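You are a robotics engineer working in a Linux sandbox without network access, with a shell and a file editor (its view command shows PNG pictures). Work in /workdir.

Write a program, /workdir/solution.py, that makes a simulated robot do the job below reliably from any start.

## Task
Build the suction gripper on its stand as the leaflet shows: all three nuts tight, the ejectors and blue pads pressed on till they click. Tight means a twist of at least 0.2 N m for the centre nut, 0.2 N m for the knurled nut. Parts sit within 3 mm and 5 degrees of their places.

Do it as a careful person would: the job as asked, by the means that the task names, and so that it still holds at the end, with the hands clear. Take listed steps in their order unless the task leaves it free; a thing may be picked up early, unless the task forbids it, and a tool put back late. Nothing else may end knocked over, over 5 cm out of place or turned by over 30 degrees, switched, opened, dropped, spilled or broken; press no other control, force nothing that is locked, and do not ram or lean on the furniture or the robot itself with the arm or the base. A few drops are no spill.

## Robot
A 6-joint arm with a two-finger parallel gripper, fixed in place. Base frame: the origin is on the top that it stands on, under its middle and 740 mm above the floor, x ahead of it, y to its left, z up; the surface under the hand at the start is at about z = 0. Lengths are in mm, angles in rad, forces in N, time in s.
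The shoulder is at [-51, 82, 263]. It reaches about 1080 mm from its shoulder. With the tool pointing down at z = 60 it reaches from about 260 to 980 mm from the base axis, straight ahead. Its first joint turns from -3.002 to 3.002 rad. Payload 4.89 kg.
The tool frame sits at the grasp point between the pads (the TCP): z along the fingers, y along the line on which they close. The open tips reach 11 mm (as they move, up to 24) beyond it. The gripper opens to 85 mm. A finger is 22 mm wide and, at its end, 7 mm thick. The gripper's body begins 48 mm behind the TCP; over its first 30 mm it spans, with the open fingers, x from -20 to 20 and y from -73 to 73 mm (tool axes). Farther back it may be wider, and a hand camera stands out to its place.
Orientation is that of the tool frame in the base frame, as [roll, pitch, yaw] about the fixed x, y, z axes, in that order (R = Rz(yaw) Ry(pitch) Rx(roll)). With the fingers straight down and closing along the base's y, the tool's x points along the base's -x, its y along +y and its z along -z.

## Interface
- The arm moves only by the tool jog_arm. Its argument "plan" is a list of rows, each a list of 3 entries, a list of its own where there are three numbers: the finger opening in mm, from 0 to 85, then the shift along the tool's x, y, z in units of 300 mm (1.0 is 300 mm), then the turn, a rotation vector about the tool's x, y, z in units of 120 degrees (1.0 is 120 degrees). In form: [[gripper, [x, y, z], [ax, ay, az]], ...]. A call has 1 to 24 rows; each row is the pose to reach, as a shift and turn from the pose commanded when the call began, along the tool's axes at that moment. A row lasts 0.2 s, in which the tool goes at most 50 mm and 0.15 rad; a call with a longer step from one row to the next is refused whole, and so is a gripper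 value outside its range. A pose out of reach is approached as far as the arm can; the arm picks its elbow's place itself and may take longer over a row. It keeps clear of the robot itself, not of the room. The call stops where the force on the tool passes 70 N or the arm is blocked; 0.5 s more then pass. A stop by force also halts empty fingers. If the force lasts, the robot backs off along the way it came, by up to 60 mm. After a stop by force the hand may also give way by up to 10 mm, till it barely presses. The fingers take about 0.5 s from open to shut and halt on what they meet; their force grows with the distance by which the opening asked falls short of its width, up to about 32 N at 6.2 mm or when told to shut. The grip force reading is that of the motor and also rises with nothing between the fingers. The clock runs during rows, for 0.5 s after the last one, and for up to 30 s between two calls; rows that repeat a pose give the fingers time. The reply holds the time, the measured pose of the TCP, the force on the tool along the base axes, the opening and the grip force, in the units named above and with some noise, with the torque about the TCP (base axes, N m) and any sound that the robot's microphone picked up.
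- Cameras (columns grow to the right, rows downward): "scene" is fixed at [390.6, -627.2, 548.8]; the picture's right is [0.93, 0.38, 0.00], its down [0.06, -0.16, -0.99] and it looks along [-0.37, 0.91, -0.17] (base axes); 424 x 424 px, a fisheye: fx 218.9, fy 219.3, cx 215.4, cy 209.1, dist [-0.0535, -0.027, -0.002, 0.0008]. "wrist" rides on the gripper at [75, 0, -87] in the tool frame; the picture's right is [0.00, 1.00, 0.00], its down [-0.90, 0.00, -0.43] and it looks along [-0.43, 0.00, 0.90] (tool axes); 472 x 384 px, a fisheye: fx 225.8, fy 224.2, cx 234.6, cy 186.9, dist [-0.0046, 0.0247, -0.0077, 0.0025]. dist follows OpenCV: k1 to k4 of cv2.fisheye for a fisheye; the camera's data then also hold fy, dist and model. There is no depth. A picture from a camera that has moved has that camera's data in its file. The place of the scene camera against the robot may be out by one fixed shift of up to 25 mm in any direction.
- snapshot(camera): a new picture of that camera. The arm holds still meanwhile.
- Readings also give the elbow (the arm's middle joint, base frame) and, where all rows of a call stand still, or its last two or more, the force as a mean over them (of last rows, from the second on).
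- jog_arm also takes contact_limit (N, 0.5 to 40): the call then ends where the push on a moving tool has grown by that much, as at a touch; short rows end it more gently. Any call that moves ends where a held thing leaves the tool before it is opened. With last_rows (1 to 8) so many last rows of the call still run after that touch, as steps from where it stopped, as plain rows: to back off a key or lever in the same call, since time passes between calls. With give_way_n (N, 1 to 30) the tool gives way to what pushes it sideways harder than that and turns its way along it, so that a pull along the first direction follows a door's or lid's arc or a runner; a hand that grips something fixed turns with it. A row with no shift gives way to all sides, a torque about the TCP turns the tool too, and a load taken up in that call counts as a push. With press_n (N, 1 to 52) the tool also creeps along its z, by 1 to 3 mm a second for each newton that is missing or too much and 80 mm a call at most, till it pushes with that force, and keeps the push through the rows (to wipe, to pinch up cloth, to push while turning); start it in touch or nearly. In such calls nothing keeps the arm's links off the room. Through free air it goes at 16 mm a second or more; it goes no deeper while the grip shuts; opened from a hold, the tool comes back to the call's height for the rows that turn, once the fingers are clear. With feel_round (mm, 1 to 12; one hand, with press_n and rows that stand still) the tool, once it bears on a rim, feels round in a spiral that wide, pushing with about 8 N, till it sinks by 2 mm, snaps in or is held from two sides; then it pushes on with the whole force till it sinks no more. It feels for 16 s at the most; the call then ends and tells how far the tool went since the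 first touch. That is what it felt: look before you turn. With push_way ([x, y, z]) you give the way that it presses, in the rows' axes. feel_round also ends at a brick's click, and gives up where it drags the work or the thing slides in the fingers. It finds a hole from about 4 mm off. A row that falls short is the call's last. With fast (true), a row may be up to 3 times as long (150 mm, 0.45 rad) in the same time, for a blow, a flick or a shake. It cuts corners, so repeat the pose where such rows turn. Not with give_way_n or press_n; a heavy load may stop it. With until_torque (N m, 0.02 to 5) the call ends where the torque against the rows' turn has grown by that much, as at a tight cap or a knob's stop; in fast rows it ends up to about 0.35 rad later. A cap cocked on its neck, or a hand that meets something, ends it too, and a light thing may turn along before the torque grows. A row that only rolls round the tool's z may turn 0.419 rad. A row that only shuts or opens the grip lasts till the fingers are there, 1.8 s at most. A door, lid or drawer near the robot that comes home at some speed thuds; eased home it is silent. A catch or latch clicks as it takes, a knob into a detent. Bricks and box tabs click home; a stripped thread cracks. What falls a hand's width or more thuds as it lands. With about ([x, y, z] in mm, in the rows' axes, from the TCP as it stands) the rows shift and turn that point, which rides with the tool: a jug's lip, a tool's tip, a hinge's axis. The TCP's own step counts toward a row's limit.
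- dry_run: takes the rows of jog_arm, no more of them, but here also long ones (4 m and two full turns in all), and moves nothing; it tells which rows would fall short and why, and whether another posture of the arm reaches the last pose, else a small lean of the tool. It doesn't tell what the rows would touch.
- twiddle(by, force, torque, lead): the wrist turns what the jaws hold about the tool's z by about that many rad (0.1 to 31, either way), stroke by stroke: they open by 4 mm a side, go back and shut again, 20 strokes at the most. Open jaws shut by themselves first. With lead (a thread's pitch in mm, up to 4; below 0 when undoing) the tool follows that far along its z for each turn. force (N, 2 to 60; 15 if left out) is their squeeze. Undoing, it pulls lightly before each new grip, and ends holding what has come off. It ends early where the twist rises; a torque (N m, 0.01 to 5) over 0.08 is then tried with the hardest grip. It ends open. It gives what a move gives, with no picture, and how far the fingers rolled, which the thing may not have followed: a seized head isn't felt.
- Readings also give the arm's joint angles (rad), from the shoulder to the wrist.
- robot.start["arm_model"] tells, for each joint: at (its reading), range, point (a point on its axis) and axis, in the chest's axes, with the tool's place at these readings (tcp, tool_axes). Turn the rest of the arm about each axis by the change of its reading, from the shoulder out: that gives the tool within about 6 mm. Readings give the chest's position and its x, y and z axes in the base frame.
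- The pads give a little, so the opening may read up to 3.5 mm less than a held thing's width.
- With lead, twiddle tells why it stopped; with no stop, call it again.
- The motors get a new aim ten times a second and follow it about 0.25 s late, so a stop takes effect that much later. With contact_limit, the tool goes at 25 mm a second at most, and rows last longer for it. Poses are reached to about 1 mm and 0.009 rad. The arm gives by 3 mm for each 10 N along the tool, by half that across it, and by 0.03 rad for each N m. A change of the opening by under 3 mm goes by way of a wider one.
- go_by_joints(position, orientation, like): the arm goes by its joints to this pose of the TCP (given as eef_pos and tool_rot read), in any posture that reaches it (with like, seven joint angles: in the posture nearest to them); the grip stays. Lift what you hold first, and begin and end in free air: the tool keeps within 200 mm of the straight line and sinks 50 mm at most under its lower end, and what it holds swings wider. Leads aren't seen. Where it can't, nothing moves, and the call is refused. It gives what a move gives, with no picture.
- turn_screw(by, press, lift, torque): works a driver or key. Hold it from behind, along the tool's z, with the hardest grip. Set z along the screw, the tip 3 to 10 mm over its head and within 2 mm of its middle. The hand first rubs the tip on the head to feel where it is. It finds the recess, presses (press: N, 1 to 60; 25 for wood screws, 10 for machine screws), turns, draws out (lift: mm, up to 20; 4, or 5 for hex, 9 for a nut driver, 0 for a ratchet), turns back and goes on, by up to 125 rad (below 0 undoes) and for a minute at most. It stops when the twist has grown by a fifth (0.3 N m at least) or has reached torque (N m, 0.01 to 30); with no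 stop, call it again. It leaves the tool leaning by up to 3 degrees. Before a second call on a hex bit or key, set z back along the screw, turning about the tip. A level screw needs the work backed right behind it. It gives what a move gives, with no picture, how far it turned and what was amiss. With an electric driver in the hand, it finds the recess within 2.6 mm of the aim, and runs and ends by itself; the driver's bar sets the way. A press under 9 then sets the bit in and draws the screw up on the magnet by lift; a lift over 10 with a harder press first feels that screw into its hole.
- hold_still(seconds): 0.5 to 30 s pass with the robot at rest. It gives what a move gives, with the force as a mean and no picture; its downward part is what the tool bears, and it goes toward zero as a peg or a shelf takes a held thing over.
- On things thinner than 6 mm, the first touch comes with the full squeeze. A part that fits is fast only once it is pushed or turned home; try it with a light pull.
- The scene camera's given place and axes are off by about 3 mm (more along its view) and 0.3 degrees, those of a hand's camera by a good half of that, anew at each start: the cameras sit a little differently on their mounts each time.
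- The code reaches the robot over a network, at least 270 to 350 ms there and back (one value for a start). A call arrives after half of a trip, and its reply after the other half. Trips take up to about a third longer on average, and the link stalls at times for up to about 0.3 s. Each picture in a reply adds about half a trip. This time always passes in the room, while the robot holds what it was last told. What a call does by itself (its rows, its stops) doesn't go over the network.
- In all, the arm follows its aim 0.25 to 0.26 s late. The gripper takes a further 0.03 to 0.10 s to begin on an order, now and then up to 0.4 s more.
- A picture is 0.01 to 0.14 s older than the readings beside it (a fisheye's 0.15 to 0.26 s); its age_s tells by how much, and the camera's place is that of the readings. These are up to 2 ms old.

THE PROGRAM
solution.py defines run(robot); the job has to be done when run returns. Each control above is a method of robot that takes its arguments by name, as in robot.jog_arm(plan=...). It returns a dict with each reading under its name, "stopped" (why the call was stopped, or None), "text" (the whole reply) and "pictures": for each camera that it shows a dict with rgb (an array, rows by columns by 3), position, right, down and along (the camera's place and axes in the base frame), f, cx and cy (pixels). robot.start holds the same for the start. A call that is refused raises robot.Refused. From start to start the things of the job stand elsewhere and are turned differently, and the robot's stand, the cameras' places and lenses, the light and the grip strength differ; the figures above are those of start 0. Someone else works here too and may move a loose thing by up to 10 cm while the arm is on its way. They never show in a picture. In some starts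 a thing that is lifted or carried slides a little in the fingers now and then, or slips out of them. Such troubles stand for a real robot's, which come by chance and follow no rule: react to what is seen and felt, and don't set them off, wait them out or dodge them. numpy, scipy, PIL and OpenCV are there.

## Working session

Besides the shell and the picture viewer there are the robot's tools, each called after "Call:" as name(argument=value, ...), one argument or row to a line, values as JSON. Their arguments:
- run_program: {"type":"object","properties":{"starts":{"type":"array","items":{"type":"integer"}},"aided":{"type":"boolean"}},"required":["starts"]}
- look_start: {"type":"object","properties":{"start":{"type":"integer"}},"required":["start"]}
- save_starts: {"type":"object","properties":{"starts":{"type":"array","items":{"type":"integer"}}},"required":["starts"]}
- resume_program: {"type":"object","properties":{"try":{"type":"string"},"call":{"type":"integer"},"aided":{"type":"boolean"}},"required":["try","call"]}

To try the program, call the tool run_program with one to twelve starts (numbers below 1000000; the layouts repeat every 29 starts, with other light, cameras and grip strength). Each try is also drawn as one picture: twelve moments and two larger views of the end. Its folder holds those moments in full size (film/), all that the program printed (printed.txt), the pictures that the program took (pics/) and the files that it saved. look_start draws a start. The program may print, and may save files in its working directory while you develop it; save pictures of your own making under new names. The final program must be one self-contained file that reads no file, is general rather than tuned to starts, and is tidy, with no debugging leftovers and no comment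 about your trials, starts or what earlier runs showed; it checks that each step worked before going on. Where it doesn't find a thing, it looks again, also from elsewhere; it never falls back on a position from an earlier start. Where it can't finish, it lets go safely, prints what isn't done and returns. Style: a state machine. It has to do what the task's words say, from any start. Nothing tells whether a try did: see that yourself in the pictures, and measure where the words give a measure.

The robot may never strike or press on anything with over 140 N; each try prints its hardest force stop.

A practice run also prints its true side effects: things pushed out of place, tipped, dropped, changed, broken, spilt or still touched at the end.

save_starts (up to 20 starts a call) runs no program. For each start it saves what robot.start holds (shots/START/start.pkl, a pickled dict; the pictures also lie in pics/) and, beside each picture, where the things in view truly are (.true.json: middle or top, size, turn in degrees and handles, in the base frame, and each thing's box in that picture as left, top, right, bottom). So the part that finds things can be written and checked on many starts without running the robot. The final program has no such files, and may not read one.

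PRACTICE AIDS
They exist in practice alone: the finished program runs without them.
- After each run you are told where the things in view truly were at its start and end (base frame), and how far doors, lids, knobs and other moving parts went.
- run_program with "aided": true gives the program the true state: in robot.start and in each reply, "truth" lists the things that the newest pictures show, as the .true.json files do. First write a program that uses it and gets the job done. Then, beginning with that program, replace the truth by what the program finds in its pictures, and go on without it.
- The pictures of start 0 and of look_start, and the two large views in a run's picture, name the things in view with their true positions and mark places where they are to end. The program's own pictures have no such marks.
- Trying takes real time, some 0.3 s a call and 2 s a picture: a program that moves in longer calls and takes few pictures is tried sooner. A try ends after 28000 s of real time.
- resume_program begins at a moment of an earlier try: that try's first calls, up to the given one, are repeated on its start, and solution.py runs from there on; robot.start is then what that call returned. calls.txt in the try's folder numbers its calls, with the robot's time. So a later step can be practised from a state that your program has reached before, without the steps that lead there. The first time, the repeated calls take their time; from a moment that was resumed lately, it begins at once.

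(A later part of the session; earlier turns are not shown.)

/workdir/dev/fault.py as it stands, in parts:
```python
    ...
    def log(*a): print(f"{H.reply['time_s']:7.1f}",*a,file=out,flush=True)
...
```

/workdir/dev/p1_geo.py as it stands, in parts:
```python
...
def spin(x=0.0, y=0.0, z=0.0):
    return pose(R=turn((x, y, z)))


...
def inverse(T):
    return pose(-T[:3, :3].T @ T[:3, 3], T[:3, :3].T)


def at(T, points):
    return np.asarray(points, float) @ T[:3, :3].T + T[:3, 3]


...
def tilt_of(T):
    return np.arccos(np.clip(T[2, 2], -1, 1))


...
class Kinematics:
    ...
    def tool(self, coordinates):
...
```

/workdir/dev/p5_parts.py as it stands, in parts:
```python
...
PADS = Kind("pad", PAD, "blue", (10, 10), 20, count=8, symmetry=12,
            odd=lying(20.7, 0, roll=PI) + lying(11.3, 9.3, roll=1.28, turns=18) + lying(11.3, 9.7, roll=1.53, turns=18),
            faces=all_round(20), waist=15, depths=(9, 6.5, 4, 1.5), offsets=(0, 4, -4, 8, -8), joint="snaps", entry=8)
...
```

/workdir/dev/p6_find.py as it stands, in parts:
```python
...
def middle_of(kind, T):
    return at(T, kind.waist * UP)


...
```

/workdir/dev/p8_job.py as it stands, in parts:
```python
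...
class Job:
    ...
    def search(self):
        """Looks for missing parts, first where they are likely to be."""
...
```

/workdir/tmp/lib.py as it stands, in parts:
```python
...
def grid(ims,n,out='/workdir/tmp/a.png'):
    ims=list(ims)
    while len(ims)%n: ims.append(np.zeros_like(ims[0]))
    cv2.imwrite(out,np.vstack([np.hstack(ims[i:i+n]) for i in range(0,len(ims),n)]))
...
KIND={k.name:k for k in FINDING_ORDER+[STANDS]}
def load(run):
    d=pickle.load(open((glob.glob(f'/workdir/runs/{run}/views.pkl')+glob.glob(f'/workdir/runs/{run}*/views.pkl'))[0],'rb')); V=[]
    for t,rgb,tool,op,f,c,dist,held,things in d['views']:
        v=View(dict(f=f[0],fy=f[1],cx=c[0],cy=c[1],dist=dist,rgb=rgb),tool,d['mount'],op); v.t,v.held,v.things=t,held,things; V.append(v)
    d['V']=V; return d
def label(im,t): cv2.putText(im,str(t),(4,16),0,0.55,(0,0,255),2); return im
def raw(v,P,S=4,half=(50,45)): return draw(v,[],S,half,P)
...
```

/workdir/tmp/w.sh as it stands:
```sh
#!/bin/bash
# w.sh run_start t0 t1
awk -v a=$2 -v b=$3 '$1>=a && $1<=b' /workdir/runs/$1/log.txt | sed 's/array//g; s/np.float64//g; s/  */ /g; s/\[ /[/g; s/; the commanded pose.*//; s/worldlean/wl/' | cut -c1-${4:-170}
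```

```bash
cd /workdir && cat dev/dbg.py dev/fault.py && cat tmp/lib.py | head -80
```

```text
# ======== development only
import pickle, time as _time
STD=('time_s','eef_pos','tool_rot','wrist_force','mean force','moment','width','grip_force','joint angles','elbow','joints allow a turn about the tool\'s z of','chest position','chest axes')
def run(robot):
    np.set_printoptions(precision=2,suppress=True,linewidth=200)
    J=Job(robot); H=J.hand; out=open('log.txt','w'); views=[]
    def log(*a): print(f"{H.reply['time_s']:7.1f}",*a,file=out,flush=True)
    def G(g): return np.r_[g[:3],np.degrees(g[3:])]
    def wrap_(obj,name,after,before=None):
        f=getattr(obj,name)
        def g(*a,**k):
            b=before(*a,**k) if before else None
            r=f(*a,**k); after(r,b,*a,**k); return r
        g.__name__=name; setattr(obj,name,g)
    def extra(r): return [l[:110] for l in r['text'].splitlines() if l.split(':')[0] not in STD]
    def noted(r,b,reply,**k):
        e=[l for l in extra(reply) if 'changed by as much' not in l and 'stops so far' not in l and 'hardest press' not in l]
        if 'leant' in reply.get('text',''): print(f"{H.reply['time_s']:.0f}",'LEANT',e[0])
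        if e: log('    reply',e)
    wrap_(H,'note',noted)
    wrap_(H,'look',lambda v,b:(views.append((H.reply['time_s'],v.rgb,v.tool,v.opening,v.focal,v.centre,v.dist,J.held,[(t.kind.name,t.T) for t in J.bench.things()] if hasattr(J,'bench') else [])),log('    look',len(views)-1)))
    J.say=lambda t:(log('SAY',t),None if t.endswith(' is on') or t.startswith('found') or t.startswith('put the') else print(f"{H.reply['time_s']:.0f}",t[:70]))
    truths=[]
    def snap_(camera,f=robot.snapshot):
        r=f(camera=camera); truths.append(r.get('truth')); return r
    robot.snapshot=snap_
    wrap_(J,'plan',lambda r,b,part,aside:log('plan',part.kind.name,part.T[:3,3],'tilt',round(np.degrees(tilt_of(part.T))),'aside',aside,r and ('cost %.1f sq %d flip %d open %d back %d worldlean %d'%(J.grasp.cost,J.grasp.square,J.grasp.flipped,J.grasp.opening,J.grasp.back,np.degrees(PI-tilt_of(part.T@J.grasp.tool))),'tip',at(J.grasp.tool,(0,0,tip_reach(J.grasp.width)))),'cpu %.1f'%(_time.process_time()-b)),lambda *a:_time.process_time())
    wrap_(J,'measure_hold',lambda r,b,**k:log('  hold q %.2f'%r[1],'change',G(gap(inverse(b),inverse(J.held))),'mid',middle_of(J.part.kind,J.held),'w',H.width),lambda **k:J.held)
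    def pressed(r,b,force,rows,**k):
        s=J.seat
        if J.held is not None:
            g=G(gap(s.goal,H.T@J.held)); g[5]=wrap(g[5],360/s.kind.symmetry); T=H.T@J.held
            log('  press',force,k,'off',g[:3],'tilt %.1f yaw %.1f'%(np.degrees(tilt_of(T)),wrap(np.degrees(yaw_of(T)-yaw_of(s.goal)),360/s.kind.symmetry)),'F',s.goal[:3,:3].T@np.array(H.reply.get('mean force',H.reply['wrist_force']),float))
        else: log('  press',force,'tool',at(inverse(s.goal),H.T[:3,3]),np.array(H.reply.get('mean force',H.reply['wrist_force']),float))
    wrap_(H,'press',pressed)
    wrap_(H,'settle',lambda r,b,T,tol:log('  settle',G(gap(T,H.T)),'%.1f s'%(H.reply['time_s']-b)),lambda *a:H.reply['time_s'])
    wrap_(H,'feel',lambda r,b,T,*l:log('  feel touched' if r else '  feel',gap(T,H.T)[:3]))
    wrap_(H,'grip',lambda r,b,o:log('  grip',round(o,1),H.width,np.array(H.reply.get('mean force',H.reply['wrist_force']),float)) if J.grasp and o<J.grasp.width-5 else None)
    wrap_(H,'twiddle',lambda r,b,by,**k:log('  twiddle',round(by,1),'tool',at(inverse(J.seat.goal),H.T[:3,3]),'w',H.width))
    wrap_(J,'seen_at_seat',lambda r,b:log('  height',None if r is None else round(gap(J.seat.goal,r)[2],2),'' if r is None else G(gap(J.seat.goal,r)),'checking' if J.seat.part is None else ''))
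    wrap_(J,'measure_built',lambda r,b:log('  built',[(s.kind.name,G(gap(s.goal,s.T))) for s in J.seats if s.kind.leans and s.done]))
    def surveyed(r,b):
        log('mount',H.mount[:3,3],'stand',J.bench.fixtures[0].T[:3,3],np.degrees(yaw_of(J.bench.fixtures[0].T)),[t.kind.name for t in J.bench.fixtures])
        wrap_(J.grasper,'drag',lambda r,b,part,sh:log('drag',part.kind.name,part.T[:3,3],round(np.degrees(tilt_of(part.T))),r and (round(180-np.degrees(tilt_of(r[0]))),r[1],r[2],at(inverse(part.T)@r[0],(0,0,22)))))
        wrap_(J.bench,'refresh',lambda r,b,part,v:log('  refresh',r,G(gap(b,part.T))),lambda part,v:part.T)
        wrap_(J.bench,'detect',lambda r,b,v:log('  detect',len(v),[(t.kind.name,t.T[:3,3],round(np.degrees(tilt_of(t.T)))) for t in J.bench.loose if t not in b]),lambda v:list(J.bench.loose))
    wrap_(J,'survey',surveyed)
    try: J.run()
    finally:
        log('cpu',_time.process_time())
        pickle.dump(dict(views=views,truths=truths,mount=H.mount,mat=J.bench.mat,leaflet=J.leaflet.T,start={k:v for k,v in robot.start.items() if k!='pictures'}),open('views.pkl','wb'))


# ======== development only
import pickle, time as _time
STD=('time_s','eef_pos','tool_rot','wrist_force','mean force','moment','width','grip_force','joint angles','elbow','joints allow a turn about the tool\'s z of','chest position','chest axes')
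FAULTS=dict(slip=0.12,most=3,flip=0.2,drag=0.6)
def run(robot):
    np.set_printoptions(precision=2,suppress=True,linewidth=200)
    J=Job(robot); H=J.hand; out=open('log.txt','w'); views=[]
    def log(*a): print(f"{H.reply['time_s']:7.1f}",*a,file=out,flush=True)
    def G(g): return np.r_[g[:3],np.degrees(g[3:])]
    def wrap_(obj,name,after,before=None):
        f=getattr(obj,name)
        def g(*a,**k):
            b=before(*a,**k) if before else None
            r=f(*a,**k); after(r,b,*a,**k); return r
        g.__name__=name; setattr(obj,name,g)
    def extra(r): return [l[:110] for l in r['text'].splitlines() if l.split(':')[0] not in STD]
    def noted(r,b,reply,**k):
        e=[l for l in extra(reply) if 'changed by as much' not in l and 'stops so far' not in l and 'hardest press' not in l]
        if 'leant' in reply.get('text',''): print(f"{H.reply['time_s']:.0f}",'LEANT',e[0])
        if e: log('    reply',e)
    wrap_(H,'note',noted)
    wrap_(H,'look',lambda v,b:(views.append((H.reply['time_s'],v.rgb,v.tool,v.opening,v.focal,v.centre,v.dist,J.held,[(t.kind.name,t.T) for t in J.bench.things()] if hasattr(J,'bench') else [])),log('    look',len(views)-1)))
    J.say=lambda t:(log('SAY',t),None if t.endswith(' is on') or t.startswith('found') or t.startswith('put the') else print(f"{H.reply['time_s']:.0f}",t[:70]))
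    truths=[]
    def snap_(camera,f=robot.snapshot):
        r=f(camera=camera); truths.append(r.get('truth')); return r
    robot.snapshot=snap_
    wrap_(J,'plan',lambda r,b,part,aside:log('plan',part.kind.name,part.T[:3,3],'tilt',round(np.degrees(tilt_of(part.T))),'aside',aside,r and ('cost %.1f sq %d flip %d open %d back %d worldlean %d'%(J.grasp.cost,J.grasp.square,J.grasp.flipped,J.grasp.opening,J.grasp.back,np.degrees(PI-tilt_of(part.T@J.grasp.tool))),'tip',at(J.grasp.tool,(0,0,tip_reach(J.grasp.width)))),'cpu %.1f'%(_time.process_time()-b)),lambda *a:_time.process_time())
    wrap_(J,'measure_hold',lambda r,b,**k:log('  hold q %.2f'%r[1],'change',G(gap(inverse(b),inverse(J.held))),'mid',middle_of(J.part.kind,J.held),'w',H.width),lambda **k:J.held)
    def pressed(r,b,force,rows,**k):
        s=J.seat
        if J.held is not None:
            g=G(gap(s.goal,H.T@J.held)); g[5]=wrap(g[5],360/s.kind.symmetry); T=H.T@J.held
            log('  press',force,k,'off',g[:3],'tilt %.1f yaw %.1f'%(np.degrees(tilt_of(T)),wrap(np.degrees(yaw_of(T)-yaw_of(s.goal)),360/s.kind.symmetry)),'F',s.goal[:3,:3].T@np.array(H.reply.get('mean force',H.reply['wrist_force']),float))
        else: log('  press',force,'tool',at(inverse(s.goal),H.T[:3,3]),np.array(H.reply.get('mean force',H.reply['wrist_force']),float))
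    wrap_(H,'press',pressed)
    wrap_(H,'settle',lambda r,b,T,tol:log('  settle',G(gap(T,H.T)),'%.1f s'%(H.reply['time_s']-b)),lambda *a:H.reply['time_s'])
    wrap_(H,'feel',lambda r,b,T,*l:log('  feel touched' if r else '  feel',gap(T,H.T)[:3]))
    wrap_(H,'grip',lambda r,b,o:log('  grip',round(o,1),H.width,np.array(H.reply.get('mean force',H.reply['wrist_force']),float)) if J.grasp and o<J.grasp.width-5 else None)
    wrap_(H,'twiddle',lambda r,b,by,**k:log('  twiddle',round(by,1),'tool',at(inverse(J.seat.goal),H.T[:3,3]),'w',H.width))
    wrap_(J,'seen_at_seat',lambda r,b:log('  height',None if r is None else round(gap(J.seat.goal,r)[2],2),'' if r is None else G(gap(J.seat.goal,r)),'checking' if J.seat.part is None else ''))
    wrap_(J,'measure_built',lambda r,b:log('  built',[(s.kind.name,G(gap(s.goal,s.T))) for s in J.seats if s.kind.leans and s.done]))
    def surveyed(r,b):
        log('mount',H.mount[:3,3],'stand',J.bench.fixtures[0].T[:3,3],np.degrees(yaw_of(J.bench.fixtures[0].T)),[t.kind.name for t in J.bench.fixtures])
        wrap_(J.grasper,'drag',lambda r,b,part,sh:log('drag',part.kind.name,part.T[:3,3],round(np.degrees(tilt_of(part.T))),r and (round(180-np.degrees(tilt_of(r[0]))),r[1],r[2],at(inverse(part.T)@r[0],(0,0,22)))))
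        wrap_(J.bench,'refresh',lambda r,b,part,v:log('  refresh',r,G(gap(b,part.T))),lambda part,v:part.T)
        wrap_(J.bench,'detect',lambda r,b,v:log('  detect',len(v),[(t.kind.name,t.T[:3,3],round(np.degrees(tilt_of(t.T)))) for t in J.bench.loose if t not in b]),lambda v:list(J.bench.loose))
    wrap_(J,'survey',surveyed)
    rnd=np.random.default_rng(int(np.asarray(robot.start['pictures']['wrist']['rgb']).sum())%100003)
    plain_travel,plain_put_on,plain_rests=J.travel,J.put_on,ways_to_rest
    state=dict(slips=0,flipped=set(),over=0)
    def drop():
        o=H.opening; H.opening=min(85,J.grasp.width+22); H.follow([H.aim]*3); H.opening=o; H.follow([H.aim]*3)
    def travel(T,way=None):
        if J.held is not None and state['slips']<FAULTS['most'] and rnd.random()<FAULTS['slip']:
            way=way or J.way_to(T)
            if way:
                k=min(len(way),1+int(rnd.random()*len(way)*1.3)); H.follow(way[:k]); J.check_hold(); state['slips']+=1
                P=at(inverse(J.bench.fixtures[0].T),(H.T@J.held)[:3,3])
                print(f"{H.reply['time_s']:.0f} INJECT {J.part.kind.name} at {np.round(P)}"); log('INJECT',J.part.kind.name,P)
                drop(); J.check_hold(); raise Setback('still held after the injected slip')
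        return plain_travel(T,way)
    J.travel=travel
    def put_on():
        k=J.part.kind
        if k.leans and k.name not in state['flipped'] and rnd.random()<FAULTS['flip']:
            state['flipped'].add(k.name)
            with J.arm.posture(J.arm.flipped): spot=J.free_spot(J.part,J.grasp,J.held)
            for z,s in itertools.product((85,110),(1,-1)):
                if spot is None: break
                T=shift(z=z)@spot@inverse(J.held)@spin(x=s*1.4); way=J.planner.free(T,J.riding(),J.bench.obstacles(),12) and J.way_to(T)
                if way:
                    plain_travel(T,way); print(f"{H.reply['time_s']:.0f} INJECT flip {k.name}"); log('INJECT flip')
                    state['over']=k is PLATES and rnd.random()<0.6
                    drop(); J.check_hold()
        return plain_put_on()
    J.put_on=put_on
    def rests(kind,T,frame,sideways):
        if state['over'] and kind is PLATES and tilt_of(T)>TOPPLED and not sideways:
            yield 1.0,[pose(R=turn(s*2.5*frame[:3,0])) for s in SIDES]
        else: yield from plain_rests(kind,T,frame,sideways)
    globals()['ways_to_rest']=rests
    plain_choose,plain_check=J.choose,J.check_hold
    def check_hold():
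        try: plain_check()
        except Setback: state['drag']=J.part.kind if rnd.random()<FAULTS['drag'] else None; state['at']=H.T; raise
    def choose():
        s=plain_choose()
        if s==J.pick and J.part.kind is state.get('drag') is J.seat.kind and (apart(J.part.T,state['at'])<260):
            state['drag']=None; print(f"{H.reply['time_s']:.0f} INJECT drag tilt {np.degrees(tilt_of(J.part.T)):.0f}"); log('INJECT drag'); return J.drag_clear
        return s
    J.choose,J.check_hold=choose,check_hold
    plain_let_go=J.let_go
    def let_go(*a):
        if J.part.kind is PLATES and tilt_of(H.T@J.held)>2: state['over']=0; print('INJECT over')
        plain_let_go(*a)
    J.let_go=let_go
    try: J.run()
    finally:
        log('cpu',_time.process_time())
        pickle.dump(dict(views=views,truths=truths,mount=H.mount,mat=J.bench.mat,leaflet=J.leaflet.T,start={k:v for k,v in robot.start.items() if k!='pictures'}),open('views.pkl','wb'))
import sys,pickle,glob,os,json
exec(''.join(open(f).read() for f in sorted(glob.glob('/workdir/dev/p[1-8]_*.py'))))
np.set_printoptions(precision=2,suppress=True,linewidth=170)
_a=np.arctan2(0.431,0.9023); NOM=pose([75,0,-87.25],np.array([[0,1,0],[-np.cos(_a),0,-np.sin(_a)],[-np.sin(_a),0,np.cos(_a)]]).T)
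RUNS=sorted([r.split('/')[-2] for r in glob.glob('/workdir/runs/01[012]*/survey.pkl')],key=lambda s:int(s.split('start')[1]))
def draw(view,items,S=4,half=(70,60),centre=None,others=()):
    c=view.project(items[0][1][:3,3] if centre is None else np.array(centre,float)); x0=int(c[0]-half[0]); y0=int(c[1]-half[1])
    M=np.array([[S,0,-(x0-0.5)*S-0.5],[0,S,-(y0-0.5)*S-0.5]],float)
    im=cv2.warpAffine(view.rgb[:,:,::-1].copy(),M,(int(2*half[0]*S),int(2*half[1]*S)),flags=cv2.INTER_CUBIC)
    for shape,T in items:
        o=Outline(shape,T,view,others).search(1.5); m=o.misses(T) if len(o.points) else []
        for p,w,e in zip(o.pixels,o.weights,m):
            q=M@[p[0],p[1],1]
            cv2.circle(im,(int(q[0]*16),int(q[1]*16)),18,(0,255,255) if (w>0.25 and abs(e)<0.8) else (255,0,255),-1,cv2.LINE_AA,4)
    return im
def grid(ims,n,out='/workdir/tmp/a.png'):
    ims=list(ims)
    while len(ims)%n: ims.append(np.zeros_like(ims[0]))
    cv2.imwrite(out,np.vstack([np.hstack(ims[i:i+n]) for i in range(0,len(ims),n)]))
def survey(run):
    d=pickle.load(open(f'/workdir/runs/{run}/survey.pkl','rb'))
    d['views']=[View(pic,given_pose(pic)@inverse(NOM),NOM,w) for tag,pic,tool,w in d['log']]; return d
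def tri(obs):
    A=np.zeros((3,3));b=np.zeros(3)
    for v,uv in obs:
        d=v.rays(uv); M=np.eye(3)-np.outer(d,d); A+=M; b+=M@v.eye
    P=np.linalg.solve(A,b)
    return P,[round(float(np.linalg.norm(v.project(P)-uv)),1) for v,uv in obs]
def ortho(v,T,w,h,res,z=0):
    xs=np.arange(-w/2,w/2+1e-6,res); ys=-np.arange(-h/2,h/2+1e-6,res)
    P=at(T,np.stack([*np.meshgrid(xs,ys),np.full((len(ys),len(xs)),z)],-1))
    return v.colours(P)[:,:,::-1].astype(np.uint8).copy()
KIND={k.name:k for k in FINDING_ORDER+[STANDS]}
def load(run):
    d=pickle.load(open((glob.glob(f'/workdir/runs/{run}/views.pkl')+glob.glob(f'/workdir/runs/{run}*/views.pkl'))[0],'rb')); V=[]
    for t,rgb,tool,op,f,c,dist,held,things in d['views']:
        v=View(dict(f=f[0],fy=f[1],cx=c[0],cy=c[1],dist=dist,rgb=rgb),tool,d['mount'],op); v.t,v.held,v.things=t,held,things; V.append(v)
    d['V']=V; return d
def label(im,t): cv2.putText(im,str(t),(4,16),0,0.55,(0,0,255),2); return im
def raw(v,P,S=4,half=(50,45)): return draw(v,[],S,half,P)
def bench_at(d,i,drop=None):
    b=Bench(d['mat']); b.unknown=[]; b.furniture.append(Thing(LEAFLET,d['leaflet']))
    st=[T for n,T in d['V'][i].things if n=='stand'][0]
    for n,T in d['V'][i].things:
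        k=KIND[n]
        if drop is not None and np.linalg.norm(T[:3,3]-drop)<25 and k.faces: continue
        (b.fixtures if not k.faces else b.built if T[2,3]>45 and np.linalg.norm(at(inverse(st),T[:3,3])[:2]/(160,70))<1.3 else b.loose).append(Thing(k.shape,T,k))
    return b
def track(d,name,P=None,R=150):
    last=None
    for i,tr in enumerate(d['truths']):
        cur=sorted((tuple(t['centre']),t['tilt']) for t in tr or [] if name in t['name'] and (P is None or np.linalg.norm(np.array(t['centre'])-P)<R))
        if cur and cur!=last: print(i,d['V'][i].t,cur); last=cur
import types,time
def job_at(d,i,drop=None):
    J=Job.__new__(Job); J.arm=Kinematics(d['start']); b=J.bench=bench_at(d,i,drop)
    J.planner=Planner(J.arm,pose(at(b.mat,(0,-150,250)),FLIP[:3,:3]))
    J.home=level(at(b.mat,(0,-170,330)),yaw_of(b.mat)-PI/2)@FLIP
    J.hand=types.SimpleNamespace(mount=d['mount'],aim=J.home,T=J.home,width=85,opening=85,reply={'joint angles':[0]*7,'time_s':0})
    J.grasper=Grasper(J.planner,b,J.hand); J.seats=leaflet_order([t for t in b.fixtures if t.kind is STANDS][0]); J.hints=[];J.missed=[];J.shunned=[];J.bad_spots=[];J.lane=[];J.held=None;J.setbacks=0
    for s in J.seats:
        for t in b.built:
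            if t.kind is s.kind and apart(t.T,s.goal)<8: s.part=t; s.done=True
    J.seat=next((s for s in J.seats if not s.done),None)
    return J
def show(g,p): return g and 'cost %.1f sq %d flip %d open %d back %d worldlean %d tip %s'%(g.cost,g.square,g.flipped,g.opening,g.back,np.degrees(PI-tilt_of(p.T@g.tool)),at(g.tool,(0,0,tip_reach(g.width))))
def load2(run):
    """views of a clean run from its pics; the survey is redone"""
    R=f'/workdir/runs/{run}'; times={int(l.split()[0]):float(l.split()[1]) for l in open(R+'/calls.txt')}; times[0]=0; V=[]
    for f in sorted(glob.glob(R+'/pics/*_wrist.json'),key=lambda f:int(f.split('/')[-1].split('_')[0])):
        p=json.load(open(f)); p['rgb']=cv2.imread(f[:-4]+'png')[:,:,::-1].copy(); v=View(p,given_pose(p)@inverse(NOM),NOM,85); v.n=int(f.split('/')[-1].split('_')[0]); V.append(v)
    snaps=[0]+[float(l.split()[1]) for l in open(R+'/calls.txt') if 'snapshot' in l]
    for v,t in zip(V,snaps): v.t=t
    c=f'/workdir/tmp/{run}.pkl'
    if not os.path.exists(c):
        mat=find_mat(V[:3])[0]; b=Bench(mat); L=find_leaflet(mat,[V[3]])[0]
        t0=float(open(R+'/printed.txt').read().split()[0]); S=[v for v in V[4:] if v.t<=t0+0.5]; views,close=S[:-6],S[-6:]
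        L=find_leaflet(mat,best_views(L[:3,3],views,5))[0]; b.furniture.append(Thing(LEAFLET,L))
        chart,tries=Chart(mat,views,blockers(b.furniture)),[]
        for seed in itertools.islice(chart.patches(STANDS.paint,STANDS.height,STANDS.half,0),6): tries+=[b.identify(STANDS,seed,[v]) for v in best_views(seed[:3,3],views,2)]
```

```bash
cd /workdir && ls runs | tail -14; grep -v "is on" runs/033_start606/printed.txt | cut -c1-130 | head -70
```

```text
031_start317
031_start318
033_start583
033_start588
033_start591
033_start592
033_start593
033_start597
033_start599
033_start600
033_start604
033_start605
033_start606
033_start608
141 pick: the pad isn't where it was
362 INJECT centre nut at [  0.   1. 122.]
367 put_on: the centre nut slipped out of the fingers
379 fasten: the centre nut isn't in its seat
384 INJECT drag tilt 0
405 dragged the centre nut toward the open
695 INJECT knurled nut at [-136. -205.  155.]
700 put_on: the knurled nut slipped out of the fingers
747 INJECT knurled nut at [-213.  -70.  152.]
751 put_on: the knurled nut slipped out of the fingers
757 INJECT drag tilt 0
783 dragged the knurled nut toward the open
1300 pick: the ejector isn't where it was
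1363 put_on: the ejector slipped out of the fingers
1369 INJECT drag tilt 90
1389 dragged the ejector toward the open
1538 dragged the ejector toward the open
1725 pick: the pad isn't where it was
1799 put_aside: the pad has turned in the fingers
1931 put_aside: the pad has turned in the fingers
1963 put_aside: the pad has turned in the fingers
1970 put_aside: the pad has turned in the fingers
2057 put_aside: the pad has turned in the fingers
2108 put_aside: the pad has turned in the fingers
2159 put_aside: the pad has turned in the fingers
2163 put_aside: the pad has turned in the fingers
2317 pick: the pad isn't where it was
2394 put_aside: the pad has turned in the fingers
2443 put_aside: the pad slipped out of the fingers
2549 put_aside: the pad has turned in the fingers
the gripper is built
```

```bash
cd /workdir && tmp/w.sh 033_start606 1720 2300 150 | grep -E "plan|hold|SAY|grip|detect" | head -90
```

```text
 1721.2 SAY the ejector is on
 1721.2 plan pad [160.92 527.87 0.3 ] tilt 0 aside False ('cost 0.0 sq 1 flip 0 open 32 back 48 wl 0', 'tip', ([0., 0., 6.])) cpu 0.2
 1725.0 SAY pick: the pad isn't where it was
 1731.8 detect 2 [('pad', ([159.42, 569.82, 20.7 ]), 180)]
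 1731.8 plan pad [159.42 569.82 20.7 ] tilt 180 aside False ('cost 9.9 sq 0 flip 0 open 28 back 48 wl 29', 'tip', ([0.73, 0. , 12.86])) cpu 3.0
 1745.8 grip 9.0 18.8 [-0.35 -0.27 1.34]
 1745.8 hold q 0.59 change [-0.61 -0.71 0. -0. -0. 1.49] mid [1.85 0.66 25.78] w 18.8
 1764.0 hold q 0.64 change [0.03 -0.65 -0.84 -0. 0. 1.44] mid [1.85 1.27 26.62] w 18.4
 1771.8 SAY put the pad aside
 1771.8 plan pad [402.9 311.92 9.89] tilt 90 aside False ('cost 6.3 sq 0 flip 0 open 32 back 48 wl 29', 'tip', ([1.54, -0. , 9.56])) cpu 0.2
 1777.8 plan pad [400.22 310.11 4.91] tilt 64 aside False ('cost 3.7 sq 0 flip 0 open 32 back 48 wl 0', 'tip', ([-0. , -8.12, 11.11])) cpu 0.1
 1789.8 grip 9.0 19.4 [-0.11 0.04 0.17]
 1789.8 hold q 0.44 change [-0.75 0.25 0. 0. 0. 0.02] mid [0.7 -0.25 15.12] w 19.4
 1798.9 hold q 0.84 change [-2.05 -0.13 -0.42 -0.44 7.94 -0.65] mid [0.57 -0.23 15.77] w 19.4
 1798.9 SAY put_aside: the pad has turned in the fingers
 1798.9 hold q 0.79 change [0. -0.02 0.02 -0. -0. -0.12] mid [0.57 -0.2 15.75] w 19.4
 1808.0 hold q 0.76 change [-0. 0.13 0.09 0. -0. 0.32] mid [0.58 -0.34 15.66] w 19.4
 1816.3 SAY put the pad aside
 1816.3 plan pad [381.55 327.55 6.41] tilt 72 aside False ('cost 4.5 sq 0 flip 0 open 32 back 48 wl 9', 'tip', ([-0. , -5.77, 12.01])) cpu 0.2
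 1825.9 grip 9.0 20.1 [-0.09 -0.39 0.42]
 1825.9 hold q 0.56 change [-0.39 0.22 -0. -0. 0. -0.26] mid [0.33 -0.21 17.31] w 20.1
 1836.5 hold q 0.68 change [-0.8 -0.06 3.74 0.12 -5.11 0.15] mid [2.33 -0.13 13.42] w 20.1
 1844.3 SAY put the pad aside
 1844.3 plan pad [380.98 326.85 0.31] tilt 0 aside False ('cost 0.0 sq 1 flip 0 open 32 back 48 wl 0', 'tip', ([-0., 0., 6.])) cpu 0.1
 1857.1 grip 9.0 19.4 [-0.09 0.3 0.02]
 1857.1 hold q 0.85 change [0.39 0.24 -0. 0. 0. -0. ] mid [-0.04 -0.24 15.49] w 19.4
 1862.7 hold q 0.72 change [0. -0.15 0.33 -0. 0. -0. ] mid [-0.04 -0.09 15.16] w 19.4
 1875.0 SAY the pad is on
 1875.0 plan pad [161.08 607.16 0.3 ] tilt 0 aside False ('cost 0.0 sq 1 flip 0 open 32 back 60 wl 0', 'tip', ([0., 0., 6.])) cpu 0.1
 1886.6 grip 9.0 19.4 [0.33 0.17 0.02]
 1886.6 hold q 0.84 change [-0.08 -0.19 0. 0. 0. -0. ] mid [0.05 0.19 14.9 ] w 19.4
 1894.8 hold q 0.63 change [-0. 0.12 0.03 0. 0. -0. ] mid [0.05 0.07 14.87] w 19.4
 1908.8 SAY the pad is on
 1908.8 plan pad [465.55 125.68 10.42] tilt 90 aside False ('cost 7.9 sq 0 flip 0 open 25 back 48 wl 19', 'tip', ([-3.61, 3.61, 17.44])) cpu 0.3
 1920.7 grip 9.0 19.7 [-0.01 0.06 0.12]
 1920.7 hold q 0.56 change [0.86 0.33 0. -0. -0. -0.08] mid [-4.97 -0.33 20.32] w 19.7
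 1930.9 hold q 1.00 change [16.39 -0.15 5.38 0.04 -44.02 -0.1 ] mid [-4.98 -0.2 25.59] w 19.7
 1930.9 SAY put_aside: the pad has turned in the fingers
 1930.9 hold q 1.00 change [-0. -0.02 -0.03 0. -0. 0. ] mid [-4.98 -0.18 25.61] w 19.7
 1934.8 hold q 0.75 change [0. -0.05 0.3 -0. 0. -0.03] mid [-4.98 -0.14 25.31] w 19.7
 1943.0 SAY put the pad aside
 1943.0 plan pad [386.02 170.74 6.06] tilt 73 aside False ('cost 4.4 sq 0 flip 0 open 32 back 48 wl 9', 'tip', ([-0. , -5.82, 12.11])) cpu 0.2
 1953.7 grip 9.0 20.0 [-0.21 -0.15 0.18]
 1953.7 hold q 0.52 change [0.48 0.29 -0. -0. 0. -0.1 ] mid [-0.32 -0.29 17.97] w 20.0
 1963.1 hold q 0.80 change [18.78 -0.15 3.77 0.09 -55.01 -0.17] mid [0.68 -0.13 23.79] w 20.0
 1963.1 SAY put_aside: the pad has turned in the fingers
 1963.1 hold q 0.40 change [0. 0.03 0.21 -0. -0. -0.01] mid [0.68 -0.17 23.58] w 20.0
 1969.9 hold q 0.69 change [-6.9 -0.01 6.95 -0. 22.24 -0.01] mid [0.72 -0.16 18.27] w 20.0
 1969.9 SAY put_aside: the pad has turned in the fingers
 1969.9 hold q 0.70 change [0. -0.01 0. -0. -0. -0.01] mid [0.72 -0.15 18.26] w 20.0
 1972.8 hold q 0.72 change [-0. 0.04 -0.22 0. 0. 0.01] mid [0.72 -0.19 18.49] w 20.0
 1980.5 SAY put the pad aside
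 1997.2 detect 2 []
 2010.0 plan pad [367.38 188.58 9.24] tilt 88 aside False ('cost 5.4 sq 0 flip 1 open 32 back 48 wl 19', 'tip', ([-0. , -3.71, 13.51])) cpu 0.3
 2038.8 grip 9.0 20.1 [0.24 0.01 -0.16]
 2038.8 hold q 0.56 change [0.01 0.31 -0. -0. -0. -0.1 ] mid [0.11 -0.31 19.85] w 20.1
 2057.4 hold q 1.00 change [16.28 0.04 2.77 0.03 -43.69 -0.07] mid [0.11 -0.34 23.51] w 20.1
 2057.4 SAY put_aside: the pad has turned in the fingers
 2059.4 hold q 1.00 change [0. 0.03 -0.01 -0. -0. -0.04] mid [0.11 -0.37 23.53] w 20.1
 2063.8 hold q 0.72 change [0. -0.06 0.27 -0. 0. -0.05] mid [0.11 -0.31 23.26] w 20.1
 2071.9 SAY put the pad aside
 2088.3 detect 2 [('pad', ([366.06, 204.4 , 6.06]), 73)]
 2088.3 plan pad [366.06 204.4 6.06] tilt 73 aside False ('cost 4.5 sq 0 flip 0 open 32 back 48 wl 9', 'tip', ([-0. , -5.82, 12.11])) cpu 0.2
 2098.5 grip 9.0 19.4 [-0.12 0.03 -0.05]
 2098.5 hold q 0.56 change [0.29 0.14 -0. -0. 0. -0.09] mid [-0.28 -0.14 17.39] w 19.4
 2108.5 hold q 0.78 change [17.95 0.1 3.47 -0.03 -54.26 0.05] mid [0.65 -0.25 22.92] w 19.4
 2108.5 SAY put_aside: the pad has turned in the fingers
 2108.5 hold q 0.40 change [-0. 0.01 0.36 0. -0. 0. ] mid [0.65 -0.26 22.56] w 19.4
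 2115.1 hold q 0.36 change [-0. 0.15 -0.35 0. -0. 0.01] mid [0.65 -0.41 22.91] w 19.4
 2122.9 SAY put the pad aside
 2132.3 detect 2 []
 2138.3 plan pad [372.33 208.23 6.06] tilt 73 aside False ('cost 4.4 sq 0 flip 0 open 32 back 48 wl 9', 'tip', ([-0. , -5.82, 12.11])) cpu 0.2
 2149.3 grip 9.0 19.6 [-0.05 0.19 0.16]
 2149.3 hold q 0.56 change [1.22 0.23 0. -0. -0. -0.04] mid [-1.45 -0.23 17.83] w 19.6
 2158.6 hold q 0.72 change [17.49 0.05 3.84 -0.02 -51.9 0.05] mid [-0.68 -0.27 23.54] w 19.6
 2158.6 SAY put_aside: the pad has turned in the fingers
 2158.6 hold q 0.40 change [0. -0.06 0.25 -0. -0. -0.01] mid [-0.68 -0.21 23.29] w 19.6
 2162.8 hold q 0.53 change [-6.93 -0.02 5.89 -0. 21.6 -0.01] mid [-0.59 -0.19 18.48] w 19.6
 2162.8 SAY put_aside: the pad has turned in the fingers
 2162.8 hold q 0.70 change [0. -0. 0.02 -0. -0. -0.01] mid [-0.59 -0.18 18.47] w 19.6
 2165.8 hold q 0.74 change [0. -0.05 -0.03 -0. 0. -0.02] mid [-0.59 -0.14 18.5 ] w 19.6
 2173.5 SAY put the pad aside
 2190.2 detect 2 []
 2202.7 plan pad [365.02 228.2 6.06] tilt 73 aside False ('cost 4.4 sq 0 flip 0 open 32 back 48 wl 9', 'tip', ([-0. , -5.82, 12.11])) cpu 0.2
 2217.8 grip 9.0 19.7 [0.06 0.16 0.4 ]
 2217.8 hold q 0.56 change [0.04 0.17 -0. 0. -0. 0.04] mid [0.38 -0.17 18.74] w 19.7
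 2227.1 hold q 0.47 change [-0. -0.06 -0.34 0. -0. 0.02] mid [0.38 -0.11 19.07] w 19.7
 2235.0 SAY put the pad aside
 2251.8 detect 2 [('pad', ([361.37, 227.29, -0. ]), 0)]
 2251.8 plan pad [361.37 227.29 -0. ] tilt 0 aside False ('cost 0.0 sq 1 flip 0 open 32 back 48 wl 0', 'tip', ([0., 0., 6.])) cpu 0.2
```

```bash
cd /workdir && cat > tmp/q.py <<'E'
exec(open('/workdir/tmp/lib.py').read())
d=load('033_start606'); V=d['V']
ims=[]
for i,(v,tr) in enumerate(zip(V,d['truths'])):
    if 1730<v.t<2260 and v.held is not None:
        T=v.tool@v.held; m=middle_of(PADS,T)
        c=[t for t in tr or [] if 'pad' in t['name'] and 'plate' not in t['name'] and 'tray' not in t['name'] and np.linalg.norm(np.array(t['centre'])-m)<25]
        print(i,v.t,'pred tilt %.0f'%np.degrees(tilt_of(T)),'mid tool',middle_of(PADS,v.held),[(at(inverse(v.tool),np.array(t['centre'],float)),t['tilt']) for t in c])
        if v.t>1900: ims.append(label(raw(v,m,3,(40,40)),i))
print([t for t in d['truths'][-20]][:2])
grid(ims[:24],6)
E
OMP_NUM_THREADS=1 python3 tmp/q.py | cut -c1-200
```

```text
181 1745.8 pred tilt 180 mid tool [ 1.22  0.   25.78] [(array([ 0.01,  0.05, 21.81]), 175)]
182 1764.0 pred tilt 90 mid tool [ 1.85  0.66 25.78] [(array([-0.42,  0.52, 22.18]), 90)]
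186 1789.8 pred tilt 65 mid tool [-0.06  0.   15.12] [(array([-4.4 ,  0.16, 17.76]), 75)]
187 1798.9 pred tilt 0 mid tool [ 0.7  -0.25 15.12] [(array([-4.21,  0.12, 17.54]), 11)]
188 1798.9 pred tilt 8 mid tool [ 0.57 -0.23 15.77] [(array([-4.38,  0.13, 17.69]), 11)]
189 1808.0 pred tilt 72 mid tool [ 0.57 -0.2  15.75] [(array([-4.85, -0.73, 17.8 ]), 75)]
192 1825.9 pred tilt 72 mid tool [-0.06  0.   17.31] [(array([-4.68,  0.49, 20.35]), 76)]
193 1836.5 pred tilt 0 mid tool [ 0.33 -0.21 17.31] [(array([-4.9 , -0.17, 20.68]), 3)]
196 1857.1 pred tilt 0 mid tool [ 0.35  0.   15.49] [(array([-0.04, -0.45, 19.79]), 0)]
197 1862.7 pred tilt 0 mid tool [-0.04 -0.24 15.49] [(array([-0.53,  0.12, 19.45]), 0)]
200 1886.6 pred tilt 0 mid tool [-0.03  0.   14.9 ] [(array([ 0.31,  0.2 , 19.37]), 2)]
201 1894.8 pred tilt 0 mid tool [ 0.05  0.19 14.9 ] [(array([ 0.03,  0.21, 19.08]), 2)]
204 1920.7 pred tilt 90 mid tool [-4.12  0.   20.32] [(array([-9.24,  0.51, 23.7 ]), 76)]
205 1930.9 pred tilt 0 mid tool [-4.97 -0.33 20.32] [(array([-7.72, -0.25, 21.7 ]), 15)]
206 1930.9 pred tilt 44 mid tool [-4.98 -0.2  25.59] [(array([-7.78, -0.19, 21.83]), 15)]
207 1934.8 pred tilt 0 mid tool [-4.98 -0.18 25.61] [(array([-6.74,  0.23, 22.13]), 29)]
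210 1953.7 pred tilt 74 mid tool [ 0.16  0.   17.97] [(array([-4.72,  0.23, 19.56]), 74)]
211 1963.1 pred tilt 0 mid tool [-0.32 -0.29 17.97] [(array([-4.64, -0.18, 19.68]), 0)]
212 1963.1 pred tilt 55 mid tool [ 0.68 -0.13 23.79] [(array([-4.62, -0.15, 19.75]), 0)]
213 1969.9 pred tilt 0 mid tool [ 0.68 -0.17 23.58] [(array([-4.73,  0.32, 19.87]), 55)]
214 1969.9 pred tilt 22 mid tool [ 0.72 -0.16 18.27] [(array([-4.81,  0.43, 19.82]), 55)]
215 1972.8 pred tilt 0 mid tool [ 0.72 -0.15 18.26] [(array([-4.14,  0.16, 19.68]), 33)]
222 2038.8 pred tilt 88 mid tool [ 0.12  0.   19.85] [(array([-3.14, -0.41, 21.92]), 73)]
223 2057.4 pred tilt 0 mid tool [ 0.11 -0.31 19.85] [(array([-2.83, -0.19, 21.06]), 15)]
224 2059.4 pred tilt 44 mid tool [ 0.11 -0.34 23.51] [(array([-3.22, -0.28, 21.66]), 15)]
225 2063.8 pred tilt 0 mid tool [ 0.11 -0.37 23.53] [(array([-2.65, -0.63, 21.43]), 29)]
230 2098.5 pred tilt 73 mid tool [ 0.01  0.   17.39] [(array([-4.35,  0.41, 18.62]), 72)]
231 2108.5 pred tilt 0 mid tool [-0.28 -0.14 17.39] [(array([-4.47,  0.5 , 18.88]), 1)]
232 2108.5 pred tilt 54 mid tool [ 0.65 -0.25 22.92] [(array([-4.6,  0.5, 18.9]), 1)]
233 2115.1 pred tilt 0 mid tool [ 0.65 -0.26 22.56] [(array([-4.3 ,  0.12, 18.63]), 53)]
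240 2149.3 pred tilt 73 mid tool [-0.23  0.   17.83] [(array([-5.66,  0.11, 19.29]), 73)]
241 2158.6 pred tilt 0 mid tool [-1.45 -0.23 17.83] [(array([-6.08,  0.77, 19.43]), 1)]
242 2158.6 pred tilt 52 mid tool [-0.68 -0.27 23.54] [(array([-5.18, -0.19, 19.25]), 1)]
243 2162.8 pred tilt 0 mid tool [-0.68 -0.21 23.29] [(array([-5.54,  0.08, 19.52]), 51)]
244 2162.8 pred tilt 21 mid tool [-0.59 -0.19 18.48] [(array([-5.61,  0.07, 19.47]), 51)]
245 2165.8 pred tilt 0 mid tool [-0.59 -0.18 18.47] [(array([-5.64, -0.11, 19.36]), 29)]
252 2217.8 pred tilt 73 mid tool [ 0.42 -0.   18.74] [(array([-3.43,  0.1 , 20.81]), 74)]
253 2227.1 pred tilt 0 mid tool [ 0.38 -0.17 18.74] [(array([-4.63,  0.17, 20.81]), 1)]
[{'name': 'flange adapter', 'centre': [275.0, 500.0, 60.0], 'size': [55.0, 56.0, 20.0], 'yaw': 89.0, 'tilt': 0, 'foot_top_z': [50.0, 70.0]}, {'name': 'cross beam', 'centre': [275.0, 499.0, 87.0], 'siz
```

View /workdir/tmp/a.png

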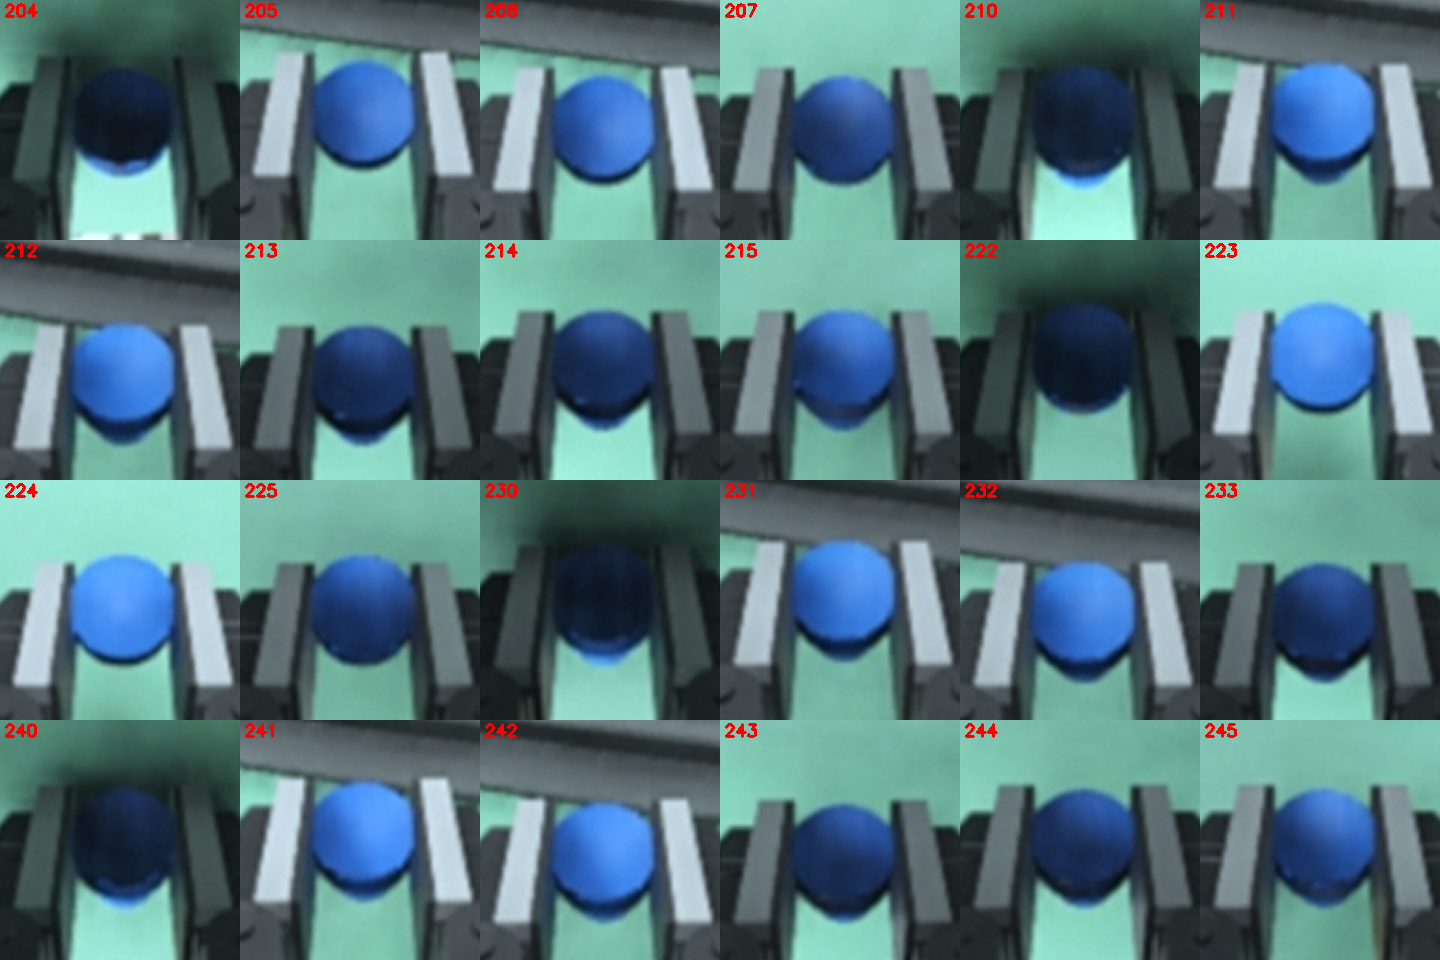

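```bash
cd /workdir && cat > tmp/q.py <<'E'
exec(open('/workdir/tmp/lib.py').read())
import re
for R in sorted(glob.glob('/workdir/runs/03[023]_*'))+sorted(glob.glob('/workdir/runs/02[6-9]_*')):
    if not os.path.exists(R+'/log.txt'): continue
    L=open(R+'/log.txt').read().splitlines(); ev=[]; look=None; plan=''
    for l in L:
        m=re.search(r'look (\d+)',l)
        if m: look=int(m[1])
        if ' plan ' in l and 'cost' in l: plan=l
        if 'hold q' in l:
            ch=np.array(re.search(r'change \[(.*?)\]',l)[1].split(),float)
            name=re.search(r'plan (.*?) \[',plan)[1]
            if abs(ch[4])>5 and name not in('pad plate','cross beam'): ev.append((look,name,ch[4],float(re.search(r'q ([\d.]+)',l)[1]),re.search(r'sq (\d)',plan)[1]))
    if not ev or not os.path.exists(R+'/views.pkl'): continue
    d=pickle.load(open(R+'/views.pkl','rb'))
    for look,name,ch,q,sq in ev:
        t,rgb,tool,op,f,c,dist,held,things=d['views'][look]; tr=d['truths'][look] if look<len(d['truths']) else None
        T=tool@held; m=middle_of(KIND[name],T); T2=tool@spin(y=-np.radians(ch))@held
        c=[x['tilt'] for x in tr or [] if np.linalg.norm(np.array(x['centre'])-m)<15 and 'plate' not in x['name'] and 'beam' not in x['name']]
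        print(R[-12:],look,name,'sq',sq,'q',q,'change %.0f'%ch,'tilt before %.0f after %.0f'%(np.degrees(tilt_of(T)),np.degrees(tilt_of(T2))),'true',c)
E
OMP_NUM_THREADS=1 python3 tmp/q.py | cut -c1-200 | head -90
```

```text
033_start593 171 pad sq 0 q 0.81 change 6 tilt before 0 after 6 true [2]
033_start593 173 pad sq 0 q 0.92 change 12 tilt before 74 after 85 true [66]
033_start593 185 pad sq 0 q 0.85 change 5 tilt before 0 after 5 true [1]
033_start600 166 pad sq 0 q 1.0 change -20 tilt before 0 after 20 true [16]
033_start605 38 ejector sq 0 q 0.85 change -24 tilt before 0 after 24 true [0]
033_start605 54 pad sq 0 q 0.72 change -35 tilt before 0 after 35 true [2]
033_start606 187 pad sq 0 q 0.84 change 8 tilt before 0 after 8 true [11]
033_start606 193 pad sq 0 q 0.68 change -5 tilt before 0 after 5 true [3]
033_start606 205 pad sq 0 q 1.0 change -44 tilt before 0 after 44 true [15]
033_start606 211 pad sq 0 q 0.8 change -55 tilt before 0 after 55 true [0]
033_start606 213 pad sq 0 q 0.69 change 22 tilt before 0 after 22 true [55]
033_start606 223 pad sq 0 q 1.0 change -44 tilt before 0 after 44 true [15]
033_start606 231 pad sq 0 q 0.78 change -54 tilt before 0 after 54 true [1]
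033_start606 241 pad sq 0 q 0.72 change -52 tilt before 0 after 52 true [1]
033_start606 243 pad sq 0 q 0.53 change 22 tilt before 0 after 22 true [51]
033_start606 277 pad sq 0 q 0.77 change -31 tilt before 0 after 31 true [3]
033_start606 298 pad sq 0 q 0.84 change 7 tilt before 0 after 7 true [7]
033_start606 330 pad sq 1 q 0.9 change 37 tilt before 0 after 37 true []
033_start608 192 pad sq 1 q 0.76 change 41 tilt before 0 after 41 true [0]
033_start608 197 pad sq 0 q 0.93 change -33 tilt before 0 after 33 true [1]
033_start608 207 pad sq 0 q 0.71 change -39 tilt before 0 after 39 true [1]
033_start608 213 pad sq 0 q 0.67 change -39 tilt before 0 after 38 true [1]
033_start608 223 pad sq 0 q 0.65 change -38 tilt before 0 after 38 true [0]
033_start608 255 pad sq 0 q 1.0 change -19 tilt before 0 after 19 true [15]
```

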